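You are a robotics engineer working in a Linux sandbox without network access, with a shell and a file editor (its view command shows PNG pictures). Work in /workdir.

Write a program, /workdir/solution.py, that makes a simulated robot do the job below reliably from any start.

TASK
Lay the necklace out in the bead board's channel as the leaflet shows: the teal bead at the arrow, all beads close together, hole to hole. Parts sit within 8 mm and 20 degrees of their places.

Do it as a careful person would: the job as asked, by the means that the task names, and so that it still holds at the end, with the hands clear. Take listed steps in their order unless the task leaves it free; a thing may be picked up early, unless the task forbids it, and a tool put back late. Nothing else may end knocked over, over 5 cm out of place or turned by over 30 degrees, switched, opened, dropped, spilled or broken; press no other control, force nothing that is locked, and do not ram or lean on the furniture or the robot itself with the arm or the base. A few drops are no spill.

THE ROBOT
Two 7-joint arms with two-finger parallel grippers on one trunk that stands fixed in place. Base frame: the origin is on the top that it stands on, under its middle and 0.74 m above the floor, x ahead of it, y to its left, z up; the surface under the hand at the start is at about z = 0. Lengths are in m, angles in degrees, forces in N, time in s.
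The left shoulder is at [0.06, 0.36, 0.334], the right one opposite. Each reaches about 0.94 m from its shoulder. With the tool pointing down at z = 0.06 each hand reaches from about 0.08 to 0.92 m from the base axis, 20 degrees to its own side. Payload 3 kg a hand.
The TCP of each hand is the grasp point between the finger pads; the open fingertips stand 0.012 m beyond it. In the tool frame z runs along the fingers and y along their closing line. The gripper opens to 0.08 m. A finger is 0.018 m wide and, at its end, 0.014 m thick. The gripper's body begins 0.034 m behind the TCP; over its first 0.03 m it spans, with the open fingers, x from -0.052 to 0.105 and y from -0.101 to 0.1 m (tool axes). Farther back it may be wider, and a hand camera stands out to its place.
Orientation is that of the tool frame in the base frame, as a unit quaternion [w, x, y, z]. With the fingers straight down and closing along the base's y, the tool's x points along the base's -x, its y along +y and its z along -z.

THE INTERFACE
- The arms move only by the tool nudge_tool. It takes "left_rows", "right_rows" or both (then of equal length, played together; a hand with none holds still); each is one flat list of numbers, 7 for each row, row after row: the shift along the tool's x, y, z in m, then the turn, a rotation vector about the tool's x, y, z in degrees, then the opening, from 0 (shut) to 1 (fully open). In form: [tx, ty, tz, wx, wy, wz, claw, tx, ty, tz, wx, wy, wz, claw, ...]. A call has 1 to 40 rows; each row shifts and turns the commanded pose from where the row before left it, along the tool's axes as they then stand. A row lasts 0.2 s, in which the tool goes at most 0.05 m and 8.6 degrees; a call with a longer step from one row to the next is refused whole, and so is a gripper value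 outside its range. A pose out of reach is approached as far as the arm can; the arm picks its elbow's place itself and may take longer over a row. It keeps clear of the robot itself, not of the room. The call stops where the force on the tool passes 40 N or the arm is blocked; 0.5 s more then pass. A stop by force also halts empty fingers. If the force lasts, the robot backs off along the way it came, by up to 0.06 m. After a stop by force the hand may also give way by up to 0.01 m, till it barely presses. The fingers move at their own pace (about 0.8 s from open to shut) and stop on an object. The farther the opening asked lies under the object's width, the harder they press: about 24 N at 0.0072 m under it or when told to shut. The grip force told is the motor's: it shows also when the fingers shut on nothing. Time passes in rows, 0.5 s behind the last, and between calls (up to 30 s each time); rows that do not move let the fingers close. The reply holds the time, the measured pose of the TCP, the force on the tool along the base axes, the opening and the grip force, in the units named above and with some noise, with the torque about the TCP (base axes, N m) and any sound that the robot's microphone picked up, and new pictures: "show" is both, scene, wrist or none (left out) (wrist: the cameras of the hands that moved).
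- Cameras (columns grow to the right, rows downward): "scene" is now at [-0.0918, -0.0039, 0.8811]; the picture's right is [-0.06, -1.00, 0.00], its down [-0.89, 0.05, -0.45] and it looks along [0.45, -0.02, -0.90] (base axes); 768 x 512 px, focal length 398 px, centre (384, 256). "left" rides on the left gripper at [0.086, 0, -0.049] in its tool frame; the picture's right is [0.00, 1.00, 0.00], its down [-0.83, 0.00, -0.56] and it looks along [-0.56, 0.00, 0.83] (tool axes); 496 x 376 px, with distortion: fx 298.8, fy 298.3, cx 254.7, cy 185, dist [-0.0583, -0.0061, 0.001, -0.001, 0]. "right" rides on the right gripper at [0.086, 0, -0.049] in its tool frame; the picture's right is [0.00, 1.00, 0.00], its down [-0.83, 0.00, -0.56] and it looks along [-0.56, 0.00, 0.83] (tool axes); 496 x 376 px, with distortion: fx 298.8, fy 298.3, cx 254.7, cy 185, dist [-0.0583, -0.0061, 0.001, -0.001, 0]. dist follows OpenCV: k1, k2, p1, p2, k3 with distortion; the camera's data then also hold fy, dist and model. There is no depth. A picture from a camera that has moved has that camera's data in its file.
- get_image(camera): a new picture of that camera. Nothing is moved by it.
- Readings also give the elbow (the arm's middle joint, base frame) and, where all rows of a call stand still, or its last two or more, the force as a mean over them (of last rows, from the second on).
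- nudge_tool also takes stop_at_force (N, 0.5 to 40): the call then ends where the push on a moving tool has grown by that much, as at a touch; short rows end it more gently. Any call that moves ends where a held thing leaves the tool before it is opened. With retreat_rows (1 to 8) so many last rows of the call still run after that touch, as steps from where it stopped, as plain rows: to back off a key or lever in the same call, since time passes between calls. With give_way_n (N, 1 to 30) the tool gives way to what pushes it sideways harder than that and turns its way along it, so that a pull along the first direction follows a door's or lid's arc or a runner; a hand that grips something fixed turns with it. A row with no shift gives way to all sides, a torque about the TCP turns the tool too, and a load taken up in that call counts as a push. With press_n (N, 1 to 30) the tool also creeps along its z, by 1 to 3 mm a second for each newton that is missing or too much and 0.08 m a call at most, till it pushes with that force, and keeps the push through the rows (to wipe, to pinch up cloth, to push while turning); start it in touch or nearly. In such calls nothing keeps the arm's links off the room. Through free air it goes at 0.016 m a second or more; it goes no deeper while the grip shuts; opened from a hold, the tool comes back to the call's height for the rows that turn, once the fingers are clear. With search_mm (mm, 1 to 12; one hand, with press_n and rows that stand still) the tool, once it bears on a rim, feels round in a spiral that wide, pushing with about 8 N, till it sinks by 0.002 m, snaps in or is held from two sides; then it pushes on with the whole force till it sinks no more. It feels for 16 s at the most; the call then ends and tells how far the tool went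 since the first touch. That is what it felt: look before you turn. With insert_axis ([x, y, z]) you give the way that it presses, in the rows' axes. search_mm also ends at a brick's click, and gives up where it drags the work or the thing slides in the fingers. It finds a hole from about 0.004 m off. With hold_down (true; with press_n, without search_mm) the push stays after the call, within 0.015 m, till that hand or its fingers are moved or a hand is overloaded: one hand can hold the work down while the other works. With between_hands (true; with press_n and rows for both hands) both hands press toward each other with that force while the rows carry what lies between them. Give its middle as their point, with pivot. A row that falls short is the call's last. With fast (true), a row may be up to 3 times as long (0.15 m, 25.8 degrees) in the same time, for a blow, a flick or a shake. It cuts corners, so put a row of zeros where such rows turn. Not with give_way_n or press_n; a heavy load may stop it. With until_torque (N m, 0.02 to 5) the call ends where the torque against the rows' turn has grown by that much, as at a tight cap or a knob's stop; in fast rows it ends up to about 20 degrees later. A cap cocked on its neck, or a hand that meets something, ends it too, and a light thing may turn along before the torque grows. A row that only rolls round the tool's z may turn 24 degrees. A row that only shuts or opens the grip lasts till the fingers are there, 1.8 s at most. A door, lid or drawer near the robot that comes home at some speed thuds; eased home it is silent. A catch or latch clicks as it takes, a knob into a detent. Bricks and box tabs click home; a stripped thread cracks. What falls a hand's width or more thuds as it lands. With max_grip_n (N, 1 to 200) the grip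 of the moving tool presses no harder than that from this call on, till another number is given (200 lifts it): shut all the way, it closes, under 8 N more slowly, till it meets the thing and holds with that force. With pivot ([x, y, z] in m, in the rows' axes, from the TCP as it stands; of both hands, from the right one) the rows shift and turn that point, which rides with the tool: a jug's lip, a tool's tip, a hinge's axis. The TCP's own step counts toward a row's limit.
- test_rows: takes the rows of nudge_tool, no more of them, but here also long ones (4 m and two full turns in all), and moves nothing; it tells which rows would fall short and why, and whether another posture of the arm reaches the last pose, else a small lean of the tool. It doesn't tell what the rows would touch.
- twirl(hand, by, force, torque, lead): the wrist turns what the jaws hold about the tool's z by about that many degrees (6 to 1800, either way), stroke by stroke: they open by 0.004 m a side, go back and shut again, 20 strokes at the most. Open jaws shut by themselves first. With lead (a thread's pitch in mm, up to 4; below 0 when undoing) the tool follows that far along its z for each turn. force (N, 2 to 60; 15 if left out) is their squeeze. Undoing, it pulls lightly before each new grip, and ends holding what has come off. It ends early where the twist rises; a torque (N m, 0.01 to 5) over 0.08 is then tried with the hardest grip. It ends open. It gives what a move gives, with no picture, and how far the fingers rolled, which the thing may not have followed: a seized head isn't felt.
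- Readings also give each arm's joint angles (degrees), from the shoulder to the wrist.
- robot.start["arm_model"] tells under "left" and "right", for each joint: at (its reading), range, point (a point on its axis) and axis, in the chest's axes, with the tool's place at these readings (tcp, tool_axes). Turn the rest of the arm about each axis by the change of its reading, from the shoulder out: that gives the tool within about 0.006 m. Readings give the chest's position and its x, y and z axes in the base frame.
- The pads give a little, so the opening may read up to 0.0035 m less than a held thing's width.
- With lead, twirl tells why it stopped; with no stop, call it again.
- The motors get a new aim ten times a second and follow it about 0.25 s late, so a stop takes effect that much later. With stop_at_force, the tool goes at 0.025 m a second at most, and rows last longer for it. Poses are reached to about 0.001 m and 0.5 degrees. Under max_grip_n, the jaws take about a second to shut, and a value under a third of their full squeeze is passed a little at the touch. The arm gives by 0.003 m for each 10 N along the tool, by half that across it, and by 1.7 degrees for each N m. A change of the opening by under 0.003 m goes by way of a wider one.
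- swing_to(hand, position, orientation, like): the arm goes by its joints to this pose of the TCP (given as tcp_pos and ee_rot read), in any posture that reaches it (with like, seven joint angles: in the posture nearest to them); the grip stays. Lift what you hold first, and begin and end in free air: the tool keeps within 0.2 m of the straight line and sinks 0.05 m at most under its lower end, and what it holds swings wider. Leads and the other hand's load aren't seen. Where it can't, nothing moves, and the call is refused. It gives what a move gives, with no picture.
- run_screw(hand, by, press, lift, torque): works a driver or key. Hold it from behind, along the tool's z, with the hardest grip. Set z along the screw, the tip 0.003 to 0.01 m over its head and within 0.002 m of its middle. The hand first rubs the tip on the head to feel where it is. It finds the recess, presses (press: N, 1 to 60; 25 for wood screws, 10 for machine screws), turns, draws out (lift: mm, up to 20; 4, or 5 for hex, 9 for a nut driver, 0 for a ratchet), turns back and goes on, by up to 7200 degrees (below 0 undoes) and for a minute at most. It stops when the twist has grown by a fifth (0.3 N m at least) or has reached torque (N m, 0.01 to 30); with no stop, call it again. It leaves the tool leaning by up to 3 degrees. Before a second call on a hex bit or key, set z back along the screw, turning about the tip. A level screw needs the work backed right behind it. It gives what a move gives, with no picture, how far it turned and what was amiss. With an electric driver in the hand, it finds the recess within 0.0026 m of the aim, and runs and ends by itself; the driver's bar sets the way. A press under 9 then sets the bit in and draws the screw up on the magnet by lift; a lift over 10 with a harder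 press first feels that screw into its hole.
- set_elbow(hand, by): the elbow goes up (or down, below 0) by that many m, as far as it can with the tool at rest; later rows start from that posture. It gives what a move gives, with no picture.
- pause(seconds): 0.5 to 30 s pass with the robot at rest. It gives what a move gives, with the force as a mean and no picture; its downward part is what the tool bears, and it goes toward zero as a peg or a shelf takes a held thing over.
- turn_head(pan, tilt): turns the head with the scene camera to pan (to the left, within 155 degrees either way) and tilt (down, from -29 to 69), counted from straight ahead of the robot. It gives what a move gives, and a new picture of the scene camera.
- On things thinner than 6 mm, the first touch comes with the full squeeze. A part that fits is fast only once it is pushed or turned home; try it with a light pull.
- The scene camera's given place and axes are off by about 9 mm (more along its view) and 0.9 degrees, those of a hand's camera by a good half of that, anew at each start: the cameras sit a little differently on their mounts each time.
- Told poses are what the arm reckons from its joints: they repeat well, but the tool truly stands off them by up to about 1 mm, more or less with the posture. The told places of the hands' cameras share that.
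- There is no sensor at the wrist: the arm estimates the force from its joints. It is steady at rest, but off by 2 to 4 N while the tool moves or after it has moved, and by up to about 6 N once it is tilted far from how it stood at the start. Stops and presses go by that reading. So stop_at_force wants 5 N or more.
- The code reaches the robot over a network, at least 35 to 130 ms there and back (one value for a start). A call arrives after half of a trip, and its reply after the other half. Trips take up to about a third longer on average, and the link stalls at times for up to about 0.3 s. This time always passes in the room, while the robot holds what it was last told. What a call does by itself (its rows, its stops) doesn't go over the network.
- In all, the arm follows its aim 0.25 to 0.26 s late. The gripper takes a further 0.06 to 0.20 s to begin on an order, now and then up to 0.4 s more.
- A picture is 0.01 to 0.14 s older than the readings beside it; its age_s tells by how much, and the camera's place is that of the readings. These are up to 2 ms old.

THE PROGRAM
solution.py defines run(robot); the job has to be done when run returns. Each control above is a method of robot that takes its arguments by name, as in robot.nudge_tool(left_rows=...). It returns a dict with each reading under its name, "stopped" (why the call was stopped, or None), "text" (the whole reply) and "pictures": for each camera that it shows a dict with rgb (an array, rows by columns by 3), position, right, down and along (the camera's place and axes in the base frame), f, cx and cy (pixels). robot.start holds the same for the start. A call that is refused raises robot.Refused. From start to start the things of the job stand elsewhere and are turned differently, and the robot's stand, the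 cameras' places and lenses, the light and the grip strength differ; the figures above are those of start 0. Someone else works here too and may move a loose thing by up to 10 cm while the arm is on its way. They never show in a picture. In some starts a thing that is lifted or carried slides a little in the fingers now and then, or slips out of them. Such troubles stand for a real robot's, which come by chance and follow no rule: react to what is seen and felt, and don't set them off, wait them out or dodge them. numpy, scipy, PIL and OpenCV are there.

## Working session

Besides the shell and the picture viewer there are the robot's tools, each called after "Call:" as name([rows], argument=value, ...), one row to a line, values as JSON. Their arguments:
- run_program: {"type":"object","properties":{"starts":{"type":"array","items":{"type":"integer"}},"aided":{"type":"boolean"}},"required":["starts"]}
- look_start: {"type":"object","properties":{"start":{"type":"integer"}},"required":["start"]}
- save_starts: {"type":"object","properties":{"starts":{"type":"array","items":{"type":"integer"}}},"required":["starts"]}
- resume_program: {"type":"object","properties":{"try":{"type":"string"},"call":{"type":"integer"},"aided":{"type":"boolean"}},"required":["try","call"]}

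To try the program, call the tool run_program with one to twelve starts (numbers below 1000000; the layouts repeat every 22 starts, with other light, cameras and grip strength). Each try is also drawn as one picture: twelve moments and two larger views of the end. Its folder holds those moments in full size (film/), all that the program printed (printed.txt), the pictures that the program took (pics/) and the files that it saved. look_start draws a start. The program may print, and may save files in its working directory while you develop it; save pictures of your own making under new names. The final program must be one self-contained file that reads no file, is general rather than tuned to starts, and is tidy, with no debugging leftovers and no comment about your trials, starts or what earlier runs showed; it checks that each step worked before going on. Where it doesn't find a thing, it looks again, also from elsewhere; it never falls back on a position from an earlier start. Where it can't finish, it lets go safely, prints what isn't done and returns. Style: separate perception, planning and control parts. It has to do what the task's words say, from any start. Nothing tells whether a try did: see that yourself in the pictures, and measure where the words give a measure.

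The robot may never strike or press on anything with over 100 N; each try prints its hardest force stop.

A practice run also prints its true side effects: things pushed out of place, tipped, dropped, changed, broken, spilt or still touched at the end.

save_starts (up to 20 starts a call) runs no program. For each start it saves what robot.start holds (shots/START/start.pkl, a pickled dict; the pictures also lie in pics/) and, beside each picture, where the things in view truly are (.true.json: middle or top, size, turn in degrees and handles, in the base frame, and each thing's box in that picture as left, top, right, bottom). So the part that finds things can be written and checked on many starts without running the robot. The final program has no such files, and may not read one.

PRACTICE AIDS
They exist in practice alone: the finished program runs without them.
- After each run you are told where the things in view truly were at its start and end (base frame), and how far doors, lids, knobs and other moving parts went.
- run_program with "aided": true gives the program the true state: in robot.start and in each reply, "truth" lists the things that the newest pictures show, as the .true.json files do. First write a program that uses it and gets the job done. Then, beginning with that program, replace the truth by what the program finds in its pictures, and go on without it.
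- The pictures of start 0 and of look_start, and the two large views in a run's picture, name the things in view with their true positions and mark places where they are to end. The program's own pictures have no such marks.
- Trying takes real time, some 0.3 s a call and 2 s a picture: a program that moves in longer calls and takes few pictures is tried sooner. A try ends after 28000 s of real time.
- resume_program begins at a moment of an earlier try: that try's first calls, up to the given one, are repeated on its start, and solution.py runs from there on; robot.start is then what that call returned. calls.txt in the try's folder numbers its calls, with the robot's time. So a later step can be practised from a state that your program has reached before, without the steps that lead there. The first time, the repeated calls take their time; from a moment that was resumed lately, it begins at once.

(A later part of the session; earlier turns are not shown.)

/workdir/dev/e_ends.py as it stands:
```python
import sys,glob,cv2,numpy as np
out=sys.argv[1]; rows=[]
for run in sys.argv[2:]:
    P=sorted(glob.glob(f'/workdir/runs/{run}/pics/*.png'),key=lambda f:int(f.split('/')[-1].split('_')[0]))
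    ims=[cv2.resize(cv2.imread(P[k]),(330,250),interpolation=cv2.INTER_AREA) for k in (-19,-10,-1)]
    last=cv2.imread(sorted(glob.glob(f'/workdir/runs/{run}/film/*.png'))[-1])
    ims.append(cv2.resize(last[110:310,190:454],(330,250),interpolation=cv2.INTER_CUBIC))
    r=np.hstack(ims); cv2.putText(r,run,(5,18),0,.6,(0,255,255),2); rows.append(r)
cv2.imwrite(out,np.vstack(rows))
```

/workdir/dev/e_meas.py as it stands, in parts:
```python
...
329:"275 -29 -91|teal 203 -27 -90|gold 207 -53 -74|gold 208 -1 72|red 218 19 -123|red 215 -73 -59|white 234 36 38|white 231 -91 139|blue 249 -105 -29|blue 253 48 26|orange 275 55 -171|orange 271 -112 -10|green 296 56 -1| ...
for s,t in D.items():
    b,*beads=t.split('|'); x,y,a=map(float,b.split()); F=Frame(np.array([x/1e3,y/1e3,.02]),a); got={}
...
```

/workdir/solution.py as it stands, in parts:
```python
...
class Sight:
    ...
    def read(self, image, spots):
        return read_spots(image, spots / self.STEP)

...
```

View /workdir/v/ends031a.png

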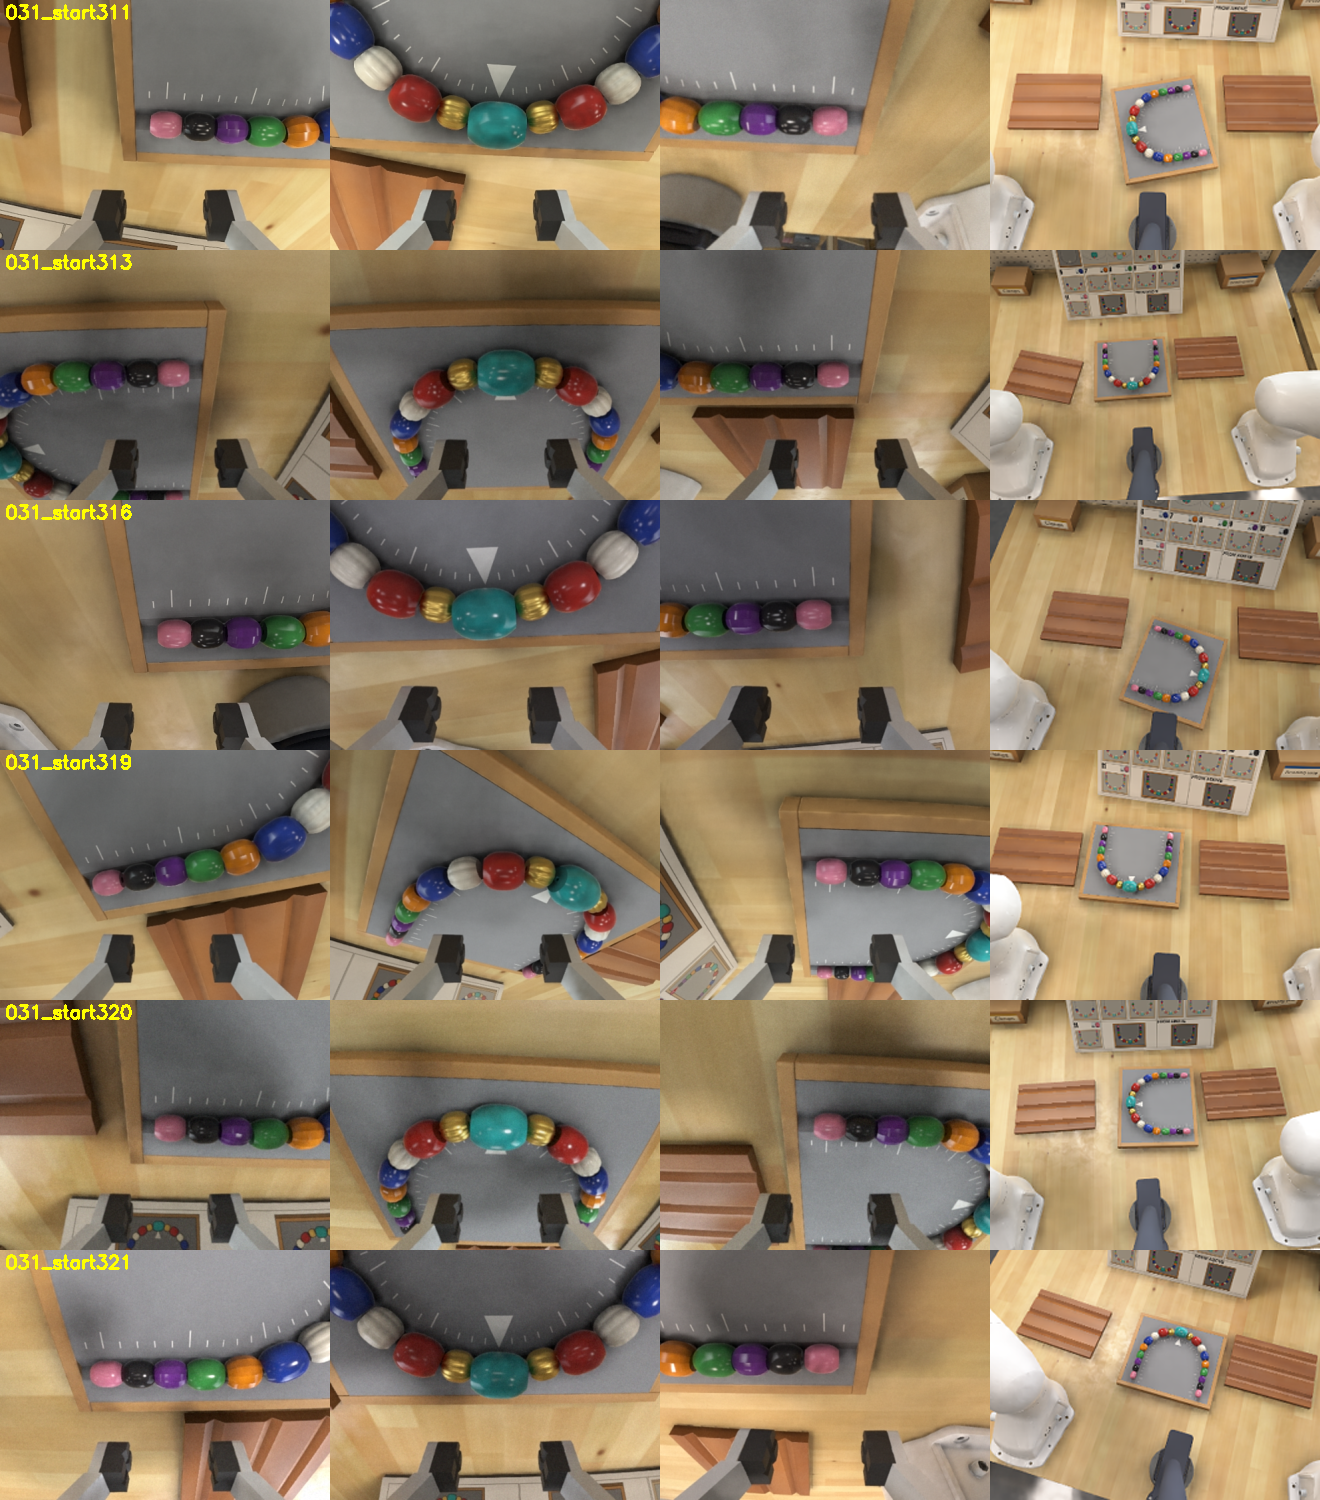

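View /workdir/v/ends031b.png

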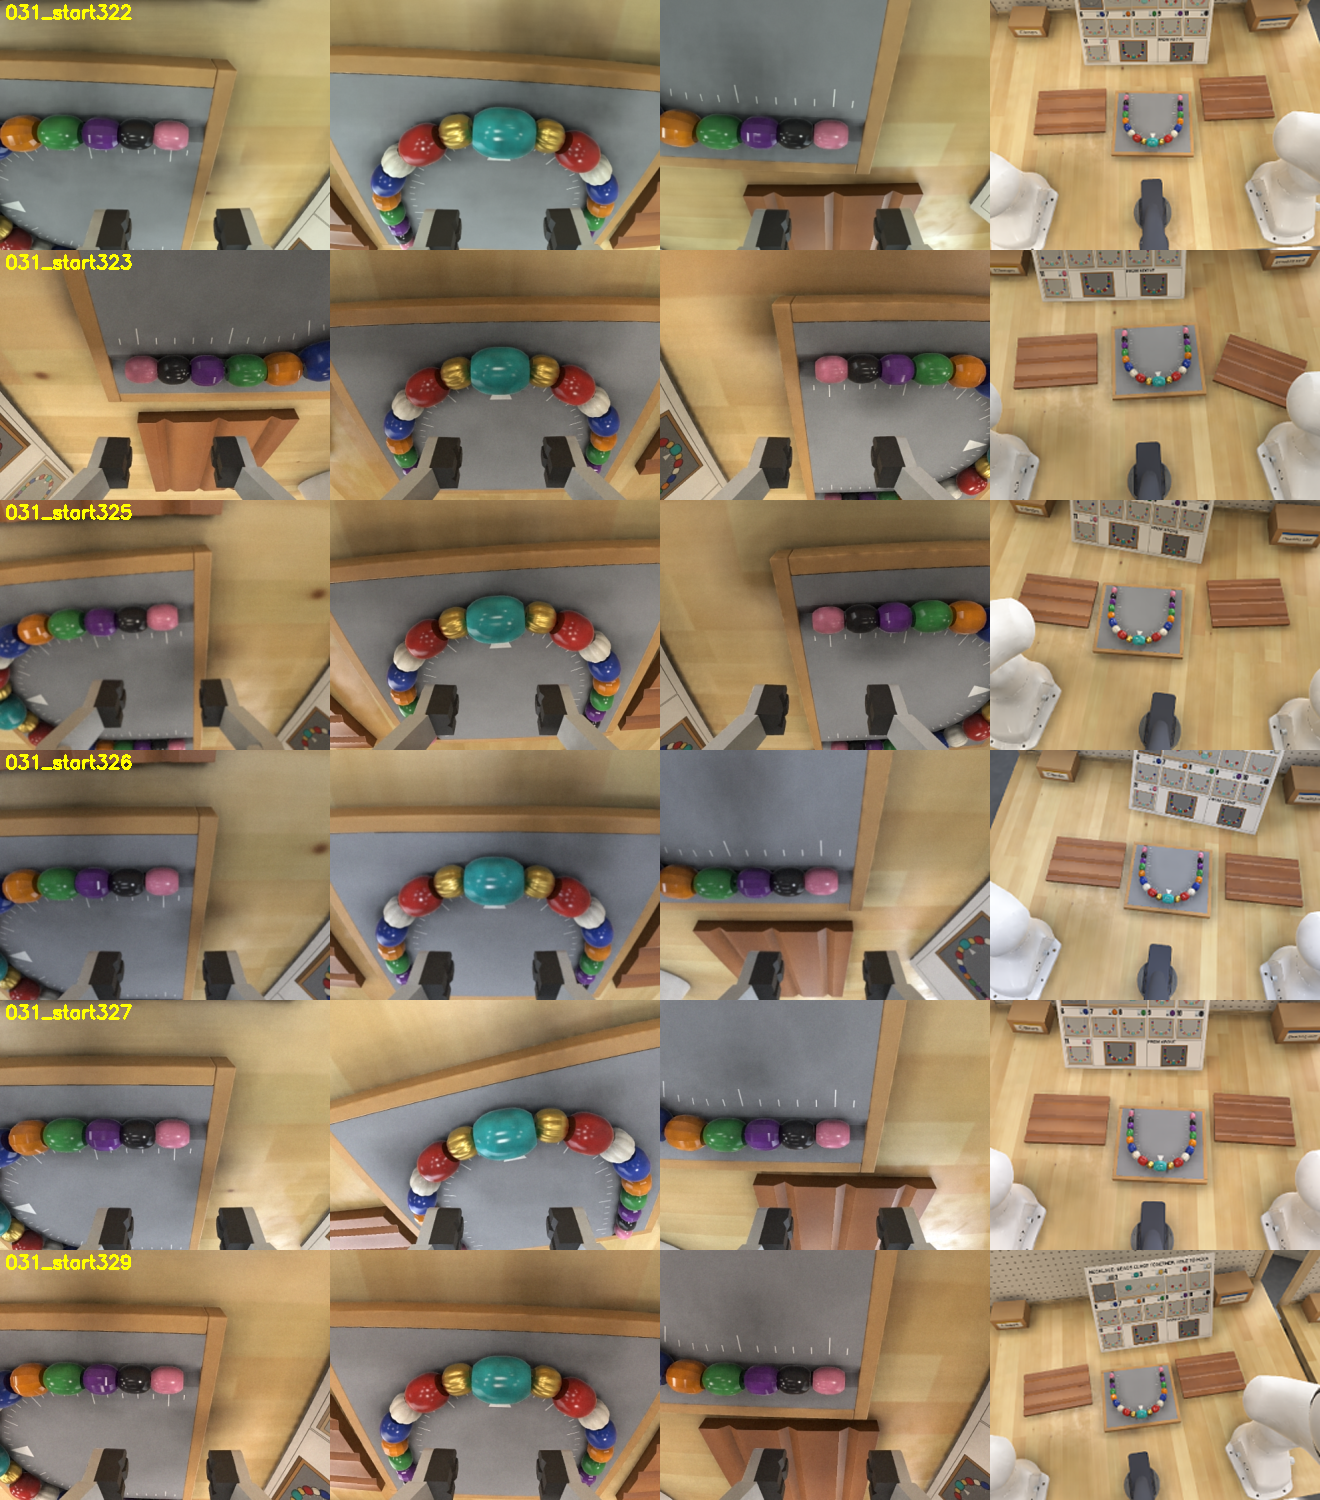

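Call:
run_program(starts=[440,441,442,444,446,447,449,450,456,460])

```text
start 440: the program ran to its end; ended at 1056 s after 745 calls; force stops 0; side effects: none; picture: runs/032_start440/film.png
truly, at the start (base frame, m): bead board middle [0.238, -0.074, 0.01], turned -98.0 degrees; large teal barrel bead middle [0.109, 0.111, 0.014], turned -147.0 degrees; gold melon bead middle [0.272, 0.167, 0.019], turned -89.0 degrees; gold melon bead middle [0.273, 0.111, 0.019], turned -89.0 degrees; red barrel bead middle [0.21, 0.215, 0.025], turned -63.0 degrees; red barrel bead middle [0.207, -0.356, 0.025], turned -70.0 degrees; white melon bead middle [0.401, -0.255, 0.011], turned -130.0 degrees; white melon bead middle [0.27, -0.307, 0.02], turned -90.0 degrees; blue barrel bead middle [0.383, -0.469, 0.011], turned -50.0 degrees; blue barrel bead middle [0.271, 0.223, 0.021], turned -89.0 degrees; orange faceted bead middle [0.323, 0.127, 0.019], turned -89.0 degrees; orange faceted bead middle [0.261, 0.318, 0.01], turned -122.0 degrees; green barrel bead middle [0.411, 0.287, 0.01], turned 173.0 degrees; green barrel bead middle [0.22, -0.307, 0.02], turned 56.0 degrees; purple faceted bead middle [0.314, -0.474, 0.009], turned 93.0 degrees; purple faceted bead middle [0.089, 0.229, 0.009], turned -42.0 degrees
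truly, at the end (base frame, m): bead board middle [0.238, -0.074, 0.01], turned -98.0 degrees; large teal barrel bead middle [0.167, -0.064, 0.032], turned -97.0 degrees; gold melon bead middle [0.167, -0.09, 0.027], turned -81.0 degrees; gold melon bead middle [0.174, -0.038, 0.028], turned 67.0 degrees; red barrel bead middle [0.187, -0.02, 0.03], turned 49.0 degrees; red barrel bead middle [0.174, -0.111, 0.03], turned -67.0 degrees; white melon bead middle [0.204, -0.005, 0.028], turned -147.0 degrees; white melon bead middle [0.187, -0.131, 0.028], turned 132.0 degrees; blue barrel bead middle [0.204, -0.146, 0.029], turned -34.0 degrees; blue barrel bead middle [0.225, 0.005, 0.029], turned 19.0 degrees; orange faceted bead middle [0.247, 0.009, 0.028], turned 3.0 degrees; orange faceted bead middle [0.224, -0.156, 0.028], turned -16.0 degrees; green barrel bead middle [0.27, 0.008, 0.027], turned -8.0 degrees; green barrel bead middle [0.245, -0.16, 0.027], turned -8.0 degrees; purple faceted bead middle [0.267, -0.164, 0.026], turned 172.0 degrees; black barrel bead middle [0.285, -0.166, 0.026], turned 172.0 degrees
The necklace is laid out.

start 441: the program ran to its end; ended at 1144 s after 824 calls; force stops 0; side effects: none; picture: runs/032_start441/film.png
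truly, at the start (base frame, m): bead board middle [0.278, 0.079, 0.01], turned -86.0 degrees; large teal barrel bead middle [0.257, 0.289, 0.027], turned -106.0 degrees; gold melon bead middle [0.32, 0.317, 0.019], turned -90.0 degrees; gold melon bead middle [0.32, 0.261, 0.019], turned -90.0 degrees; red barrel bead middle [0.27, 0.39, 0.023], turned -176.0 degrees; red barrel bead middle [0.173, -0.276, 0.022], turned 75.0 degrees; white melon bead middle [0.437, -0.023, 0.011], turned 6.0 degrees; white melon bead middle [0.238, -0.213, 0.02], turned 90.0 degrees; blue barrel bead middle [0.433, -0.278, 0.011], turned 152.0 degrees; blue barrel bead middle [0.32, 0.373, 0.021], turned -90.0 degrees; orange faceted bead middle [0.37, 0.275, 0.019], turned -90.0 degrees; orange faceted bead middle [0.354, 0.481, 0.01], turned -179.0 degrees; green barrel bead middle [0.422, 0.438, 0.009], turned -89.0 degrees; green barrel bead middle [0.19, -0.207, 0.02], turned 46.0 degrees; purple faceted bead middle [0.217, -0.31, 0.018], turned -103.0 degrees; black barrel bead middle [0.253, -0.146, 0.018], turned -103.0 degrees
truly, at the end (base frame, m): bead board middle [0.278, 0.079, 0.01], turned -86.0 degrees; large teal barrel bead middle [0.206, 0.075, 0.032], turned -85.0 degrees; gold melon bead middle [0.212, 0.049, 0.028], turned -69.0 degrees; gold melon bead middle [0.209, 0.101, 0.027], turned 77.0 degrees; red barrel bead middle [0.217, 0.121, 0.03], turned -117.0 degrees; red barrel bead middle [0.222, 0.03, 0.03], turned -57.0 degrees; white melon bead middle [0.231, 0.14, 0.028], turned -137.0 degrees; white melon bead middle [0.239, 0.013, 0.028], turned -34.0 degrees; blue barrel bead middle [0.258, 0.002, 0.029], turned 156.0 degrees; blue barrel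 bead middle [0.249, 0.153, 0.029], turned 31.0 degrees; orange faceted bead middle [0.27, 0.162, 0.028], turned 17.0 degrees; orange faceted bead middle [0.28, -0.005, 0.028], turned 176.0 degrees; green barrel bead middle [0.291, 0.165, 0.027], turned 3.0 degrees; green barrel bead middle [0.303, -0.005, 0.027], turned 4.0 degrees; purple faceted bead middle [0.323, -0.004, 0.026], turned 4.0 degrees; purple faceted bead middle [0.312, 0.166, 0.026], turned -176.0 degrees
Looking again: stopped in row 14 (left hand): the held thing left the tool; the commanded pose is now the measured one
Looking again: the pink bead isn't where it was
Looking again: stopped in row 11 (left hand): the held thing left the tool; the commanded pose is now the measured one
Looking again: stopped in row 1 (left hand): the held thing left the tool; the commanded pose is now the measured one
The necklace is laid out.

start 442: the program ran to its end; ended at 1057 s after 807 calls; force stops 0; side effects: none; picture: runs/032_start442/film.png
truly, at the start (base frame, m): bead board middle [0.307, -0.021, 0.01], turned -90.0 degrees; large teal barrel bead middle [0.064, 0.155, 0.014], turned -101.0 degrees; gold melon bead middle [0.32, 0.217, 0.019], turned -90.0 degrees; gold melon bead middle [0.318, 0.122, 0.01], turned -170.0 degrees; red barrel bead middle [0.143, 0.235, 0.012], turned -77.0 degrees; red barrel bead middle [0.243, -0.409, 0.012], turned 107.0 degrees; white melon bead middle [0.416, -0.175, 0.011], turned -81.0 degrees; white melon bead middle [0.319, -0.285, 0.021], turned -167.0 degrees; blue barrel bead middle [0.438, -0.372, 0.011], turned 79.0 degrees; blue barrel bead middle [0.32, 0.273, 0.021], turned -90.0 degrees; orange faceted bead middle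 [0.37, 0.144, 0.02], turned 160.0 degrees; orange faceted bead middle [0.316, 0.374, 0.01], turned -1.0 degrees; green barrel bead middle [0.45, 0.295, 0.01], turned -78.0 degrees; green barrel bead middle [0.087, -0.211, 0.01], turned -32.0 degrees; purple faceted bead middle [0.289, -0.425, 0.009], turned -131.0 degrees; purple faceted bead middle [0.211, 0.284, 0.009], turned 132.0 degrees
truly, at the end (base frame, m): bead board middle [0.307, -0.021, 0.01], turned -90.0 degrees; large teal barrel bead middle [0.235, -0.021, 0.032], turned -89.0 degrees; gold melon bead middle [0.239, -0.046, 0.028], turned -76.0 degrees; gold melon bead middle [0.239, 0.005, 0.027], turned 73.0 degrees; red barrel bead middle [0.248, 0.025, 0.03], turned 59.0 degrees; red barrel bead middle [0.248, -0.067, 0.03], turned -58.0 degrees; white melon bead middle [0.264, 0.043, 0.028], turned 40.0 degrees; white melon bead middle [0.264, -0.084, 0.028], turned 141.0 degrees; blue barrel bead middle [0.283, -0.097, 0.029], turned 152.0 degrees; blue barrel bead middle [0.283, 0.056, 0.029], turned 26.0 degrees; orange faceted bead middle [0.305, 0.063, 0.028], turned -172.0 degrees; orange faceted bead middle [0.305, -0.104, 0.028], turned 173.0 degrees; green barrel bead middle [0.327, 0.065, 0.027], turned 180.0 degrees; green barrel bead middle [0.326, -0.106, 0.027], turned 0.0 degrees; purple faceted bead middle [0.348, -0.106, 0.026], turned 0.0 degrees; purple faceted bead middle [0.347, 0.064, 0.026], turned -180.0 degrees
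Gripping again: the white bead has slid in the fingers
Looking again: the black bead has moved
The necklace is laid out.

start 444: the program ran to its end; ended at 1110 s after 819 calls; force stops 0; side effects: none; picture: runs/032_start444/film.png
truly, at the start (base frame, m): bead board middle [0.248, -0.02, 0.01], turned -90.0 degrees; large teal barrel bead middle [0.204, 0.143, 0.027], turned 78.0 degrees; gold melon bead middle [0.27, 0.217, 0.019], turned -90.0 degrees; gold melon bead middle [0.27, 0.161, 0.019], turned -90.0 degrees; red barrel bead middle [0.123, 0.164, 0.012], turned 86.0 degrees; red barrel bead middle [0.231, -0.39, 0.024], turned -141.0 degrees; white melon bead middle [0.413, -0.197, 0.011], turned -38.0 degrees; white melon bead middle [0.27, -0.257, 0.02], turned -90.0 degrees; blue barrel bead middle [0.357, -0.387, 0.011], turned -90.0 degrees; blue barrel bead middle [0.27, 0.273, 0.021], turned -90.0 degrees; orange faceted bead middle [0.384, 0.19, 0.01], turned -43.0 degrees; orange faceted bead middle [0.273, 0.408, 0.01], turned -88.0 degrees; green barrel bead middle [0.41, 0.248, 0.01], turned 86.0 degrees; green barrel bead middle [0.089, -0.228, 0.01], turned -134.0 degrees; purple faceted bead middle [0.415, -0.43, 0.009], turned 126.0 degrees; purple faceted bead middle [0.094, 0.224, 0.009], turned 160.0 degrees
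truly, at the end (base frame, m): bead board middle [0.248, -0.02, 0.01], turned -90.0 degrees; large teal barrel bead middle [0.175, -0.02, 0.032], turned 89.0 degrees; gold melon bead middle [0.18, -0.046, 0.027], turned -73.0 degrees; gold melon bead middle [0.179, 0.006, 0.027], turned 72.0 degrees; red barrel bead middle [0.189, 0.026, 0.03], turned -125.0 degrees; red barrel bead middle [0.189, -0.066, 0.03], turned 123.0 degrees; white melon bead middle [0.204, 0.044, 0.028], turned -140.0 degrees; white melon bead middle [0.204, -0.084, 0.028], turned 141.0 degrees; blue barrel bead middle [0.223, -0.096, 0.029], turned -28.0 degrees; blue barrel bead middle [0.223, 0.056, 0.029], turned 28.0 degrees; orange faceted bead middle [0.245, 0.063, 0.028], turned 9.0 degrees; orange faceted bead middle [0.245, -0.103, 0.028], turned 173.0 degrees; green barrel bead middle [0.268, 0.065, 0.027], turned 0.0 degrees; green barrel bead middle [0.266, -0.105, 0.027], turned -180.0 degrees; purple faceted bead middle [0.288, -0.105, 0.026], turned 180.0 degrees; purple faceted bead middle [0.288, 0.065, 0.026], turned 0.0 degrees
Looking again: the orange bead has moved
Looking again: the orange bead has moved
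Gripping again: the black bead has slid in the fingers
The necklace is laid out.

start 446: the program ran to its end; ended at 862 s after 692 calls; force stops 0; side effects: none; picture: runs/032_start446/film.png
truly, at the start (base frame, m): bead board middle [0.341, -0.036, 0.01], turned -173.0 degrees; large teal barrel bead middle [0.222, 0.181, 0.014], turned -36.0 degrees; red barrel bead middle [0.284, 0.254, 0.025], turned 90.0 degrees; red barrel bead middle [0.221, -0.265, 0.012], turned 82.0 degrees; white melon bead middle [0.425, -0.198, 0.01], turned 118.0 degrees; white melon bead middle [0.32, -0.316, 0.02], turned -93.0 degrees; blue barrel bead middle [0.415, -0.365, 0.011], turned 78.0 degrees; blue barrel bead middle [0.349, 0.266, 0.021], turned -88.0 degrees; orange faceted bead middle [0.402, 0.17, 0.019], turned -88.0 degrees; orange faceted bead middle [0.353, 0.384, 0.01], turned -137.0 degrees; green barrel bead middle [0.508, 0.286, 0.01], turned -170.0 degrees; green barrel bead middle [0.27, -0.285, 0.019], turned -90.0 degrees; purple faceted bead middle [0.345, -0.459, 0.009], turned 115.0 degrees; purple faceted bead middle [0.223, 0.323, 0.009], turned 115.0 degrees; pink barrel bead middle [0.523, -0.29, 0.008], turned -19.0 degrees; pink barrel bead middle [0.399, 0.271, 0.018], turned 68.0 degrees
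truly, at the end (base frame, m): bead board middle [0.341, -0.036, 0.01], turned -173.0 degrees; large teal barrel bead middle [0.332, 0.036, 0.032], turned 8.0 degrees; gold melon bead middle [0.306, 0.029, 0.028], turned -155.0 degrees; gold melon bead middle [0.358, 0.035, 0.028], turned -3.0 degrees; red barrel bead middle [0.288, 0.017, 0.03], turned 38.0 degrees; red barrel bead middle [0.379, 0.028, 0.03], turned 154.0 degrees; white melon bead middle [0.398, 0.015, 0.028], turned 136.0 degrees; white melon bead middle [0.272, 0.0, 0.028], turned -122.0 degrees; blue barrel bead middle [0.262, -0.021, 0.029], turned 69.0 degrees; blue barrel bead middle [0.413, -0.002, 0.029], turned -56.0 degrees; orange faceted bead middle [0.423, -0.022, 0.028], turned -74.0 degrees; orange faceted bead middle [0.258, -0.043, 0.028], turned 89.0 degrees; green barrel bead middle [0.427, -0.045, 0.027], turned -83.0 degrees; green barrel bead middle [0.259, -0.065, 0.027], turned -83.0 degrees; purple faceted bead middle [0.261, -0.086, 0.026], turned -83.0 degrees; purple faceted bead middle [0.43, -0.066, 0.026], turned -83.0 degrees
Gripping again: the green bead has slid in the fingers
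The necklace is laid out.

start 447: the program ran to its end; ended at 1063 s after 808 calls; force stops 0; side effects: none; picture: runs/032_start447/film.png
truly, at the start (base frame, m): bead board middle [0.272, 0.082, 0.01], turned -1.0 degrees; large teal barrel bead middle [0.229, 0.282, 0.016], turned -13.0 degrees; gold melon bead middle [0.32, 0.317, 0.019], turned -90.0 degrees; gold melon bead middle [0.32, 0.261, 0.019], turned -90.0 degrees; red barrel bead middle [0.27, 0.376, 0.023], turned -151.0 degrees; red barrel bead middle [0.166, -0.257, 0.012], turned 100.0 degrees; white melon bead middle [0.453, -0.141, 0.011], turned -91.0 degrees; white melon bead middle [0.32, -0.157, 0.02], turned -90.0 degrees; blue barrel bead middle [0.44, -0.288, 0.011], turned -85.0 degrees; blue barrel bead middle [0.32, 0.373, 0.021], turned -90.0 degrees; orange faceted bead middle [0.438, 0.312, 0.01], turned 130.0 degrees; orange faceted bead middle [0.369, 0.408, 0.02], turned 104.0 degrees; green barrel bead middle [0.494, 0.4, 0.01], turned 172.0 degrees; green barrel bead middle [0.215, -0.104, 0.01], turned -119.0 degrees; purple faceted bead middle [0.329, -0.354, 0.009], turned 15.0 degrees; black barrel bead middle [0.433, 0.041, 0.009], turned -173.0 degrees
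truly, at the end (base frame, m): bead board middle [0.272, 0.082, 0.01], turned -1.0 degrees; large teal barrel bead middle [0.27, 0.01, 0.032], turned 0.0 degrees; gold melon bead middle [0.244, 0.015, 0.027], turned 160.0 degrees; gold melon bead middle [0.296, 0.013, 0.027], turned 16.0 degrees; red barrel bead middle [0.317, 0.022, 0.03], turned 30.0 degrees; red barrel bead middle [0.224, 0.024, 0.03], turned 145.0 degrees; white melon bead middle [0.207, 0.04, 0.028], turned -52.0 degrees; white melon bead middle [0.335, 0.038, 0.028], turned -130.0 degrees; blue barrel bead middle [0.348, 0.056, 0.029], turned -119.0 degrees; blue barrel bead middle [0.195, 0.059, 0.029], turned -64.0 degrees; orange faceted bead middle [0.355, 0.079, 0.027], turned 82.0 degrees; orange faceted bead middle [0.188, 0.083, 0.027], turned 95.0 degrees; green barrel bead middle [0.357, 0.099, 0.027], turned 89.0 degrees; green barrel bead middle [0.187, 0.104, 0.027], turned 89.0 degrees; purple faceted bead middle [0.358, 0.12, 0.026], turned 89.0 degrees; purple faceted bead middle [0.188, 0.124, 0.026], turned 89.0 degrees
Gripping again: the teal bead has slid in the fingers
Looking again: the gold bead isn't where it was
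The necklace is laid out.

start 449: the program ran to its end; ended at 940 s after 714 calls; force stops 0; side effects: none; picture: runs/032_start449/film.png
truly, at the start (base frame, m): bead board middle [0.259, -0.067, 0.01], turned -86.0 degrees; large teal barrel bead middle [0.317, 0.147, 0.026], turned 76.0 degrees; gold melon bead middle [0.378, 0.17, 0.019], turned -90.0 degrees; gold melon bead middle [0.378, 0.114, 0.019], turned -90.0 degrees; red barrel bead middle [0.315, 0.229, 0.024], turned -34.0 degrees; red barrel bead middle [0.13, -0.269, 0.012], turned -112.0 degrees; white melon bead middle [0.42, -0.213, 0.011], turned -146.0 degrees; white melon bead middle [0.364, -0.373, 0.021], turned -28.0 degrees; blue barrel bead middle [0.393, -0.455, 0.021], turned -105.0 degrees; blue barrel bead middle [0.378, 0.226, 0.021], turned -90.0 degrees; orange faceted bead middle [0.467, 0.154, 0.01], turned 104.0 degrees; orange faceted bead middle [0.404, 0.319, 0.01], turned -25.0 degrees; green barrel bead middle [0.427, 0.268, 0.019], turned -90.0 degrees; green barrel bead middle [0.11, -0.197, 0.01], turned 117.0 degrees; purple faceted bead middle [0.321, -0.51, 0.009], turned -46.0 degrees; purple faceted bead middle [0.207, 0.238, 0.009], turned -115.0 degrees
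truly, at the end (base frame, m): bead board middle [0.259, -0.067, 0.01], turned -86.0 degrees; large teal barrel bead middle [0.187, -0.072, 0.032], turned 91.0 degrees; gold melon bead middle [0.193, -0.098, 0.028], turned 113.0 degrees; gold melon bead middle [0.19, -0.046, 0.027], turned -102.0 degrees; red barrel bead middle [0.198, -0.025, 0.03], turned 58.0 degrees; red barrel bead middle [0.204, -0.117, 0.03], turned -56.0 degrees; white melon bead middle [0.212, -0.007, 0.028], turned -136.0 degrees; white melon bead middle [0.221, -0.134, 0.028], turned -34.0 degrees; blue barrel bead middle [0.24, -0.145, 0.029], turned -26.0 degrees; blue barrel bead middle [0.23, 0.007, 0.029], turned 32.0 degrees; orange faceted bead middle [0.263, -0.151, 0.028], turned -5.0 degrees; orange faceted bead middle [0.251, 0.016, 0.028], turned 13.0 degrees; green barrel bead middle [0.272, 0.019, 0.027], turned -176.0 degrees; green barrel bead middle [0.285, -0.151, 0.027], turned -7.0 degrees; purple faceted bead middle [0.306, -0.149, 0.026], turned 4.0 degrees; purple faceted bead middle [0.293, 0.02, 0.026], turned -176.0 degrees
The necklace is laid out.

start 450: the program ran to its end; ended at 939 s after 721 calls; force stops 0; side effects: none; picture: runs/032_start450/film.png
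truly, at the start (base frame, m): bead board middle [0.31, -0.126, 0.01], turned -87.0 degrees; large teal barrel bead middle [0.181, 0.078, 0.014], turned -109.0 degrees; gold melon bead middle [0.32, 0.117, 0.019], turned -90.0 degrees; gold melon bead middle [0.32, 0.074, 0.02], turned 5.0 degrees; red barrel bead middle [0.144, 0.146, 0.012], turned -110.0 degrees; white melon bead middle [0.416, -0.3, 0.011], turned -30.0 degrees; white melon bead middle [0.32, -0.357, 0.02], turned -90.0 degrees; blue barrel bead middle [0.444, -0.514, 0.011], turned -38.0 degrees; blue barrel bead middle [0.32, 0.173, 0.021], turned -90.0 degrees; orange faceted bead middle [0.37, 0.075, 0.019], turned -90.0 degrees; orange faceted bead middle [0.32, 0.246, 0.02], turned -26.0 degrees; green barrel bead middle [0.507, 0.122, 0.01], turned 153.0 degrees; green barrel bead middle [0.27, -0.411, 0.02], turned -143.0 degrees; purple faceted bead middle [0.32, -0.469, 0.018], turned -90.0 degrees; purple faceted bead middle [0.172, 0.203, 0.009], turned -119.0 degrees; black barrel bead middle [0.32, -0.301, 0.018], turned -90.0 degrees
truly, at the end (base frame, m): bead board middle [0.31, -0.126, 0.01], turned -87.0 degrees; large teal barrel bead middle [0.238, -0.13, 0.032], turned -86.0 degrees; gold melon bead middle [0.243, -0.156, 0.028], turned 110.0 degrees; gold melon bead middle [0.24, -0.104, 0.027], turned 76.0 degrees; red barrel bead middle [0.248, -0.084, 0.03], turned 63.0 degrees; red barrel bead middle [0.254, -0.175, 0.03], turned -55.0 degrees; white melon bead middle [0.262, -0.065, 0.028], turned 44.0 degrees; white melon bead middle [0.27, -0.192, 0.028], turned 144.0 degrees; blue barrel bead middle [0.289, -0.204, 0.029], turned -23.0 degrees; blue barrel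 bead middle [0.282, -0.051, 0.029], turned 29.0 degrees; orange faceted bead middle [0.303, -0.043, 0.028], turned 13.0 degrees; orange faceted bead middle [0.312, -0.209, 0.028], turned -4.0 degrees; green barrel bead middle [0.325, -0.04, 0.027], turned -177.0 degrees; green barrel bead middle [0.333, -0.21, 0.027], turned 3.0 degrees; purple faceted bead middle [0.354, -0.208, 0.026], turned 2.0 degrees; purple faceted bead middle [0.345, -0.039, 0.026], turned 6.0 degrees
Looking again: the red bead isn't where it was
The necklace is laid out.

start 456: the program ran to its end; ended at 767 s after 633 calls; force stops 0; side effects: none; picture: runs/032_start456/film.png
truly, at the start (base frame, m): bead board middle [0.282, -0.006, 0.01], turned -92.0 degrees; large teal barrel bead middle [0.132, 0.145, 0.014], turned 151.0 degrees; gold melon bead middle [0.32, 0.217, 0.019], turned -90.0 degrees; gold melon bead middle [0.32, 0.161, 0.019], turned -90.0 degrees; red barrel bead middle [0.27, 0.245, 0.022], turned -90.0 degrees; white melon bead middle [0.37, -0.215, 0.02], turned -90.0 degrees; white melon bead middle [0.32, -0.257, 0.02], turned -90.0 degrees; blue barrel bead middle [0.37, -0.355, 0.021], turned -90.0 degrees; blue barrel bead middle [0.32, 0.273, 0.021], turned -90.0 degrees; orange faceted bead middle [0.431, 0.114, 0.01], turned 19.0 degrees; orange faceted bead middle [0.32, 0.352, 0.02], turned -161.0 degrees; green barrel bead middle [0.474, 0.312, 0.01], turned 101.0 degrees; green barrel bead middle [0.182, -0.196, 0.01], turned -134.0 degrees; purple faceted bead middle [0.463, -0.318, 0.009], turned -109.0 degrees; purple faceted bead middle [0.161, 0.244, 0.009], turned -100.0 degrees; black barrel bead middle [0.443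, -0.049, 0.009], turned -153.0 degrees
truly, at the end (base frame, m): bead board middle [0.282, -0.006, 0.01], turned -92.0 degrees; large teal barrel bead middle [0.21, -0.004, 0.032], turned 88.0 degrees; gold melon bead middle [0.214, -0.03, 0.027], turned -74.0 degrees; gold melon bead middle [0.215, 0.022, 0.027], turned 71.0 degrees; red barrel bead middle [0.225, 0.042, 0.03], turned 56.0 degrees; red barrel bead middle [0.223, -0.05, 0.03], turned -60.0 degrees; white melon bead middle [0.241, 0.06, 0.028], turned -143.0 degrees; white melon bead middle [0.238, -0.069, 0.028], turned 139.0 degrees; blue barrel bead middle [0.257, -0.082, 0.029], turned 151.0 degrees; blue barrel bead middle [0.26, 0.071, 0.029], turned 25.0 degrees; orange faceted bead middle [0.283, 0.078, 0.028], turned -175.0 degrees; orange faceted bead middle [0.278, -0.089, 0.028], turned -10.0 degrees; green barrel bead middle [0.304, 0.079, 0.027], turned -2.0 degrees; green barrel bead middle [0.299, -0.091, 0.027], turned -1.0 degrees; purple faceted bead middle [0.32, -0.092, 0.026], turned 0.0 degrees; purple faceted bead middle [0.325, 0.078, 0.026], turned 175.0 degrees
Looking again: the green bead isn't where it was
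The necklace is laid out.

start 460: the program ran to its end; ended at 1138 s after 844 calls; force stops 0; side effects: none; picture: runs/032_start460/film.png
truly, at the start (base frame, m): bead board middle [0.313, -0.121, 0.01], turned -88.0 degrees; large teal barrel bead middle [0.149, 0.091, 0.014], turned -179.0 degrees; gold melon bead middle [0.316, 0.119, 0.019], turned -88.0 degrees; gold melon bead middle [0.318, 0.063, 0.019], turned -88.0 degrees; red barrel bead middle [0.153, 0.199, 0.012], turned 77.0 degrees; white melon bead middle [0.451, -0.321, 0.011], turned 169.0 degrees; white melon bead middle [0.326, -0.354, 0.02], turned -88.0 degrees; blue barrel bead middle [0.463, -0.459, 0.011], turned -172.0 degrees; blue barrel bead middle [0.314, 0.175, 0.021], turned -88.0 degrees; orange faceted bead middle [0.386, 0.014, 0.011], turned 0.0 degrees; orange faceted bead middle [0.301, 0.283, 0.01], turned -95.0 degrees; green barrel bead middle [0.453, 0.189, 0.01], turned -45.0 degrees; purple faceted bead middle [0.348, -0.553, 0.009], turned -33.0 degrees; purple faceted bead middle [0.362, 0.307, 0.009], turned -115.0 degrees; black barrel bead middle [0.324, -0.298, 0.018], turned -88.0 degrees; black barrel bead middle [0.169, -0.269, 0.009], turned -122.0 degrees
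truly, at the end (base frame, m): bead board middle [0.313, -0.121, 0.01], turned -88.0 degrees; large teal barrel bead middle [0.241, -0.124, 0.032], turned 94.0 degrees; gold melon bead middle [0.246, -0.149, 0.027], turned -72.0 degrees; gold melon bead middle [0.244, -0.097, 0.027], turned -106.0 degrees; red barrel bead middle [0.253, -0.077, 0.03], turned -119.0 degrees; red barrel bead middle [0.256, -0.169, 0.03], turned -58.0 degrees; white melon bead middle [0.269, -0.057, 0.028], turned 39.0 degrees; white melon bead middle [0.272, -0.186, 0.028], turned 139.0 degrees; blue barrel bead middle [0.291, -0.198, 0.029], turned 154.0 degrees; blue barrel bead middle [0.287, -0.045, 0.029], turned 28.0 degrees; orange faceted bead middle [0.309, -0.037, 0.028], turned -171.0 degrees; orange faceted bead middle [0.313, -0.204, 0.028], turned -9.0 degrees; green barrel bead middle [0.329, -0.035, 0.027], turned -173.0 degrees; green barrel bead middle [0.335, -0.205, 0.027], turned 2.0 degrees; purple faceted bead middle [0.355, -0.205, 0.026], turned 2.0 degrees; purple faceted bead middle [0.35, -0.035, 0.026], turned 2.0 degrees
Looking again: stopped in row 10 (right hand): the held thing left the tool; the commanded pose is now the measured one
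Looking again: the purple bead isn't where it was
Gripping again: the black bead has slid in the fingers
Gripping again: the pink bead has slid in the fingers
The necklace is laid out.
```

```bash
cd /workdir; grep -nE "open\(|pickle|truth|imwrite|print\(|TODO|debug|trial|start [0-9]|sleep" solution.py; grep -n "^# [A-Z]" solution.py | awk 'length<75' | head -30
```

```text
1713:            print("Gripping again: the %s bead has slid in the fingers" % bead.kind.name)
1812:            print("Looking again: %s" % trouble)
1854:    print("Not done: " + "; ".join(undone) if undone else "The necklace is laid out.")
18:# The job's data
39:# The bead board, in its own frame: the arrow points along -y.
55:# The hand, in the tool frame.
68:# Geometry
181:# What is known of the bench
239:# How far things may be off their supposed places.
336:# Perception: pictures
474:# Perception: the bead board, and the cameras' mounts
632:# Perception: the leaflet and the trays
671:# Perception: one bead, from close by
874:# Perception: all beads, from above
952:# Planning: room for the hand, reach and routes
1383:# Control
1549:# The job
```

```bash
cd /workdir; cmp solution.py runs/032_start460/solution.py && echo same; python dev/e_ends.py v/ends032a.png 032_start440 032_start441 032_start442 032_start444 032_start446; python dev/e_ends.py v/ends032b.png 032_start447 032_start449 032_start450 032_start456 032_start460; cat runs/03[12]_*/printed.txt | sed 's/the [a-z]* bead/the X bead/; s/row [0-9]* ([a-z]* hand)//' | sort | uniq -c
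cd dev; python - <<'E'
s=open('e_meas.py').read()
new='''D={440:"238 -74 -98|teal 167 -64 -97|gold 167 -90 -81|gold 174 -38 67|red 187 -20 49|red 174 -111 -67|white 204 -5 -147|white 187 -131 132|blue 204 -146 -34|blue 225 5 19|orange 247 9 3|orange 224 -156 -16|green 270 8 -8|green 245 -160 -8|purple 267 -164 172|black 285 -166 172",
441:"278 79 -86|teal 206 75 -85|gold 212 49 -69|gold 209 101 77|red 217 121 -117|red 222 30 -57|white 231 140 -137|white 239 13 -34|blue 258 2 156|blue 249 153 31|orange 270 162 17|orange 280 -5 176|green 291 165 3|green 303 -5 4|purple 323 -4 4|purple 312 166 -176",
442:"307 -21 -90|teal 235 -21 -89|gold 239 -46 -76|gold 239 5 73|red 248 25 59|red 248 -67 -58|white 264 43 40|white 264 -84 141|blue 283 -97 152|blue 283 56 26|orange 305 63 -172|orange 305 -104 173|green 327 65 180|green 326 -106 0|purple 348 -106 0|purple 347 64 -180",
444:"248 -20 -90|teal 175 -20 89|gold 180 -46 -73|gold 179 6 72|red 189 26 -125|red 189 -66 123|white 204 44 -140|white 204 -84 141|blue 223 -96 -28|blue 223 56 28|orange 245 63 9|orange 245 -103 173|green 268 65 0|green 266 -105 -180|purple 288 -105 180|purple 288 65 0",
446:"341 -36 -173|teal 332 36 8|gold 306 29 -155|gold 358 35 -3|red 288 17 38|red 379 28 154|white 398 15 136|white 272 0 -122|blue 262 -21 69|blue 413 -2 -56|orange 423 -22 -74|orange 258 -43 89|green 427 -45 -83|green 259 -65 -83|purple 261 -86 -83|purple 430 -66 -83",
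447:"272 82 -1|teal 270 10 0|gold 244 15 160|gold 296 13 16|red 317 22 30|red 224 24 145|white 207 40 -52|white 335 38 -130|blue 348 56 -119|blue 195 59 -64|orange 355 79 82|orange 188 83 95|green 357 99 89|green 187 104 89|purple 358 120 89|purple 188 124 89",
449:"259 -67 -86|teal 187 -72 91|gold 193 -98 113|gold 190 -46 -102|red 198 -25 58|red 204 -117 -56|white 212 -7 -136|white 221 -134 -34|blue 240 -145 -26|blue 230 7 32|orange 263 -151 -5|orange 251 16 13|green 272 19 -176|green 285 -151 -7|purple 306 -149 4|purple 293 20 -176",
450:"310 -126 -87|teal 238 -130 -86|gold 243 -156 110|gold 240 -104 76|red 248 -84 63|red 254 -175 -55|white 262 -65 44|white 270 -192 144|blue 289 -204 -23|blue 282 -51 29|orange 303 -43 13|orange 312 -209 -4|green 325 -40 -177|green 333 -210 3|purple 354 -208 2|purple 345 -39 6",
456:"282 -6 -92|teal 210 -4 88|gold 214 -30 -74|gold 215 22 71|red 225 42 56|red 223 -50 -60|white 241 60 -143|white 238 -69 139|blue 257 -82 151|blue 260 71 25|orange 283 78 -175|orange 278 -89 -10|green 304 79 -2|green 299 -91 -1|purple 320 -92 0|purple 325 78 175",
460:"313 -121 -88|teal 241 -124 94|gold 246 -149 -72|gold 244 -97 -106|red 253 -77 -119|red 256 -169 -58|white 269 -57 39|white 272 -186 139|blue 291 -198 154|blue 287 -45 28|orange 309 -37 -171|orange 313 -204 -9|green 329 -35 -173|green 335 -205 2|purple 355 -205 2|purple 350 -35 2"}
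'''
exec(s[:s.index('D={')]+new+s[s.index('for s,t in D'):])
E
```

```text
same
     18 Gripping again: the X bead has slid in the fingers
      5 Looking again: stopped in : the held thing left the tool; the commanded pose is now the measured one
      4 Looking again: the X bead has moved
     13 Looking again: the X bead isn't where it was
      2 Looking again: the fingers met something beside the X bead
     22 The necklace is laid out.
440 15 miss 1.2 mm  angle 3  gaps 0.1..3.0
441 15 miss 1.7 mm  angle 4  gaps 0.5..3.0
442 15 miss 1.2 mm  angle 4  gaps 0.5..2.6
444 15 miss 1.3 mm  angle 3  gaps 0.5..3.1
446 15 miss 1.7 mm  angle 8  gaps 1.1..3.3
447 15 miss 1.9 mm  angle 4  gaps 0.1..4.0
449 15 miss 1.1 mm  angle 11  gaps 1.0..2.8
450 15 miss 1.6 mm  angle 3  gaps 0.5..3.4
456 15 miss 1.8 mm  angle 3  gaps 1.0..3.0
460 15 miss 2.1 mm  angle 5  gaps 0.1..4.1
```

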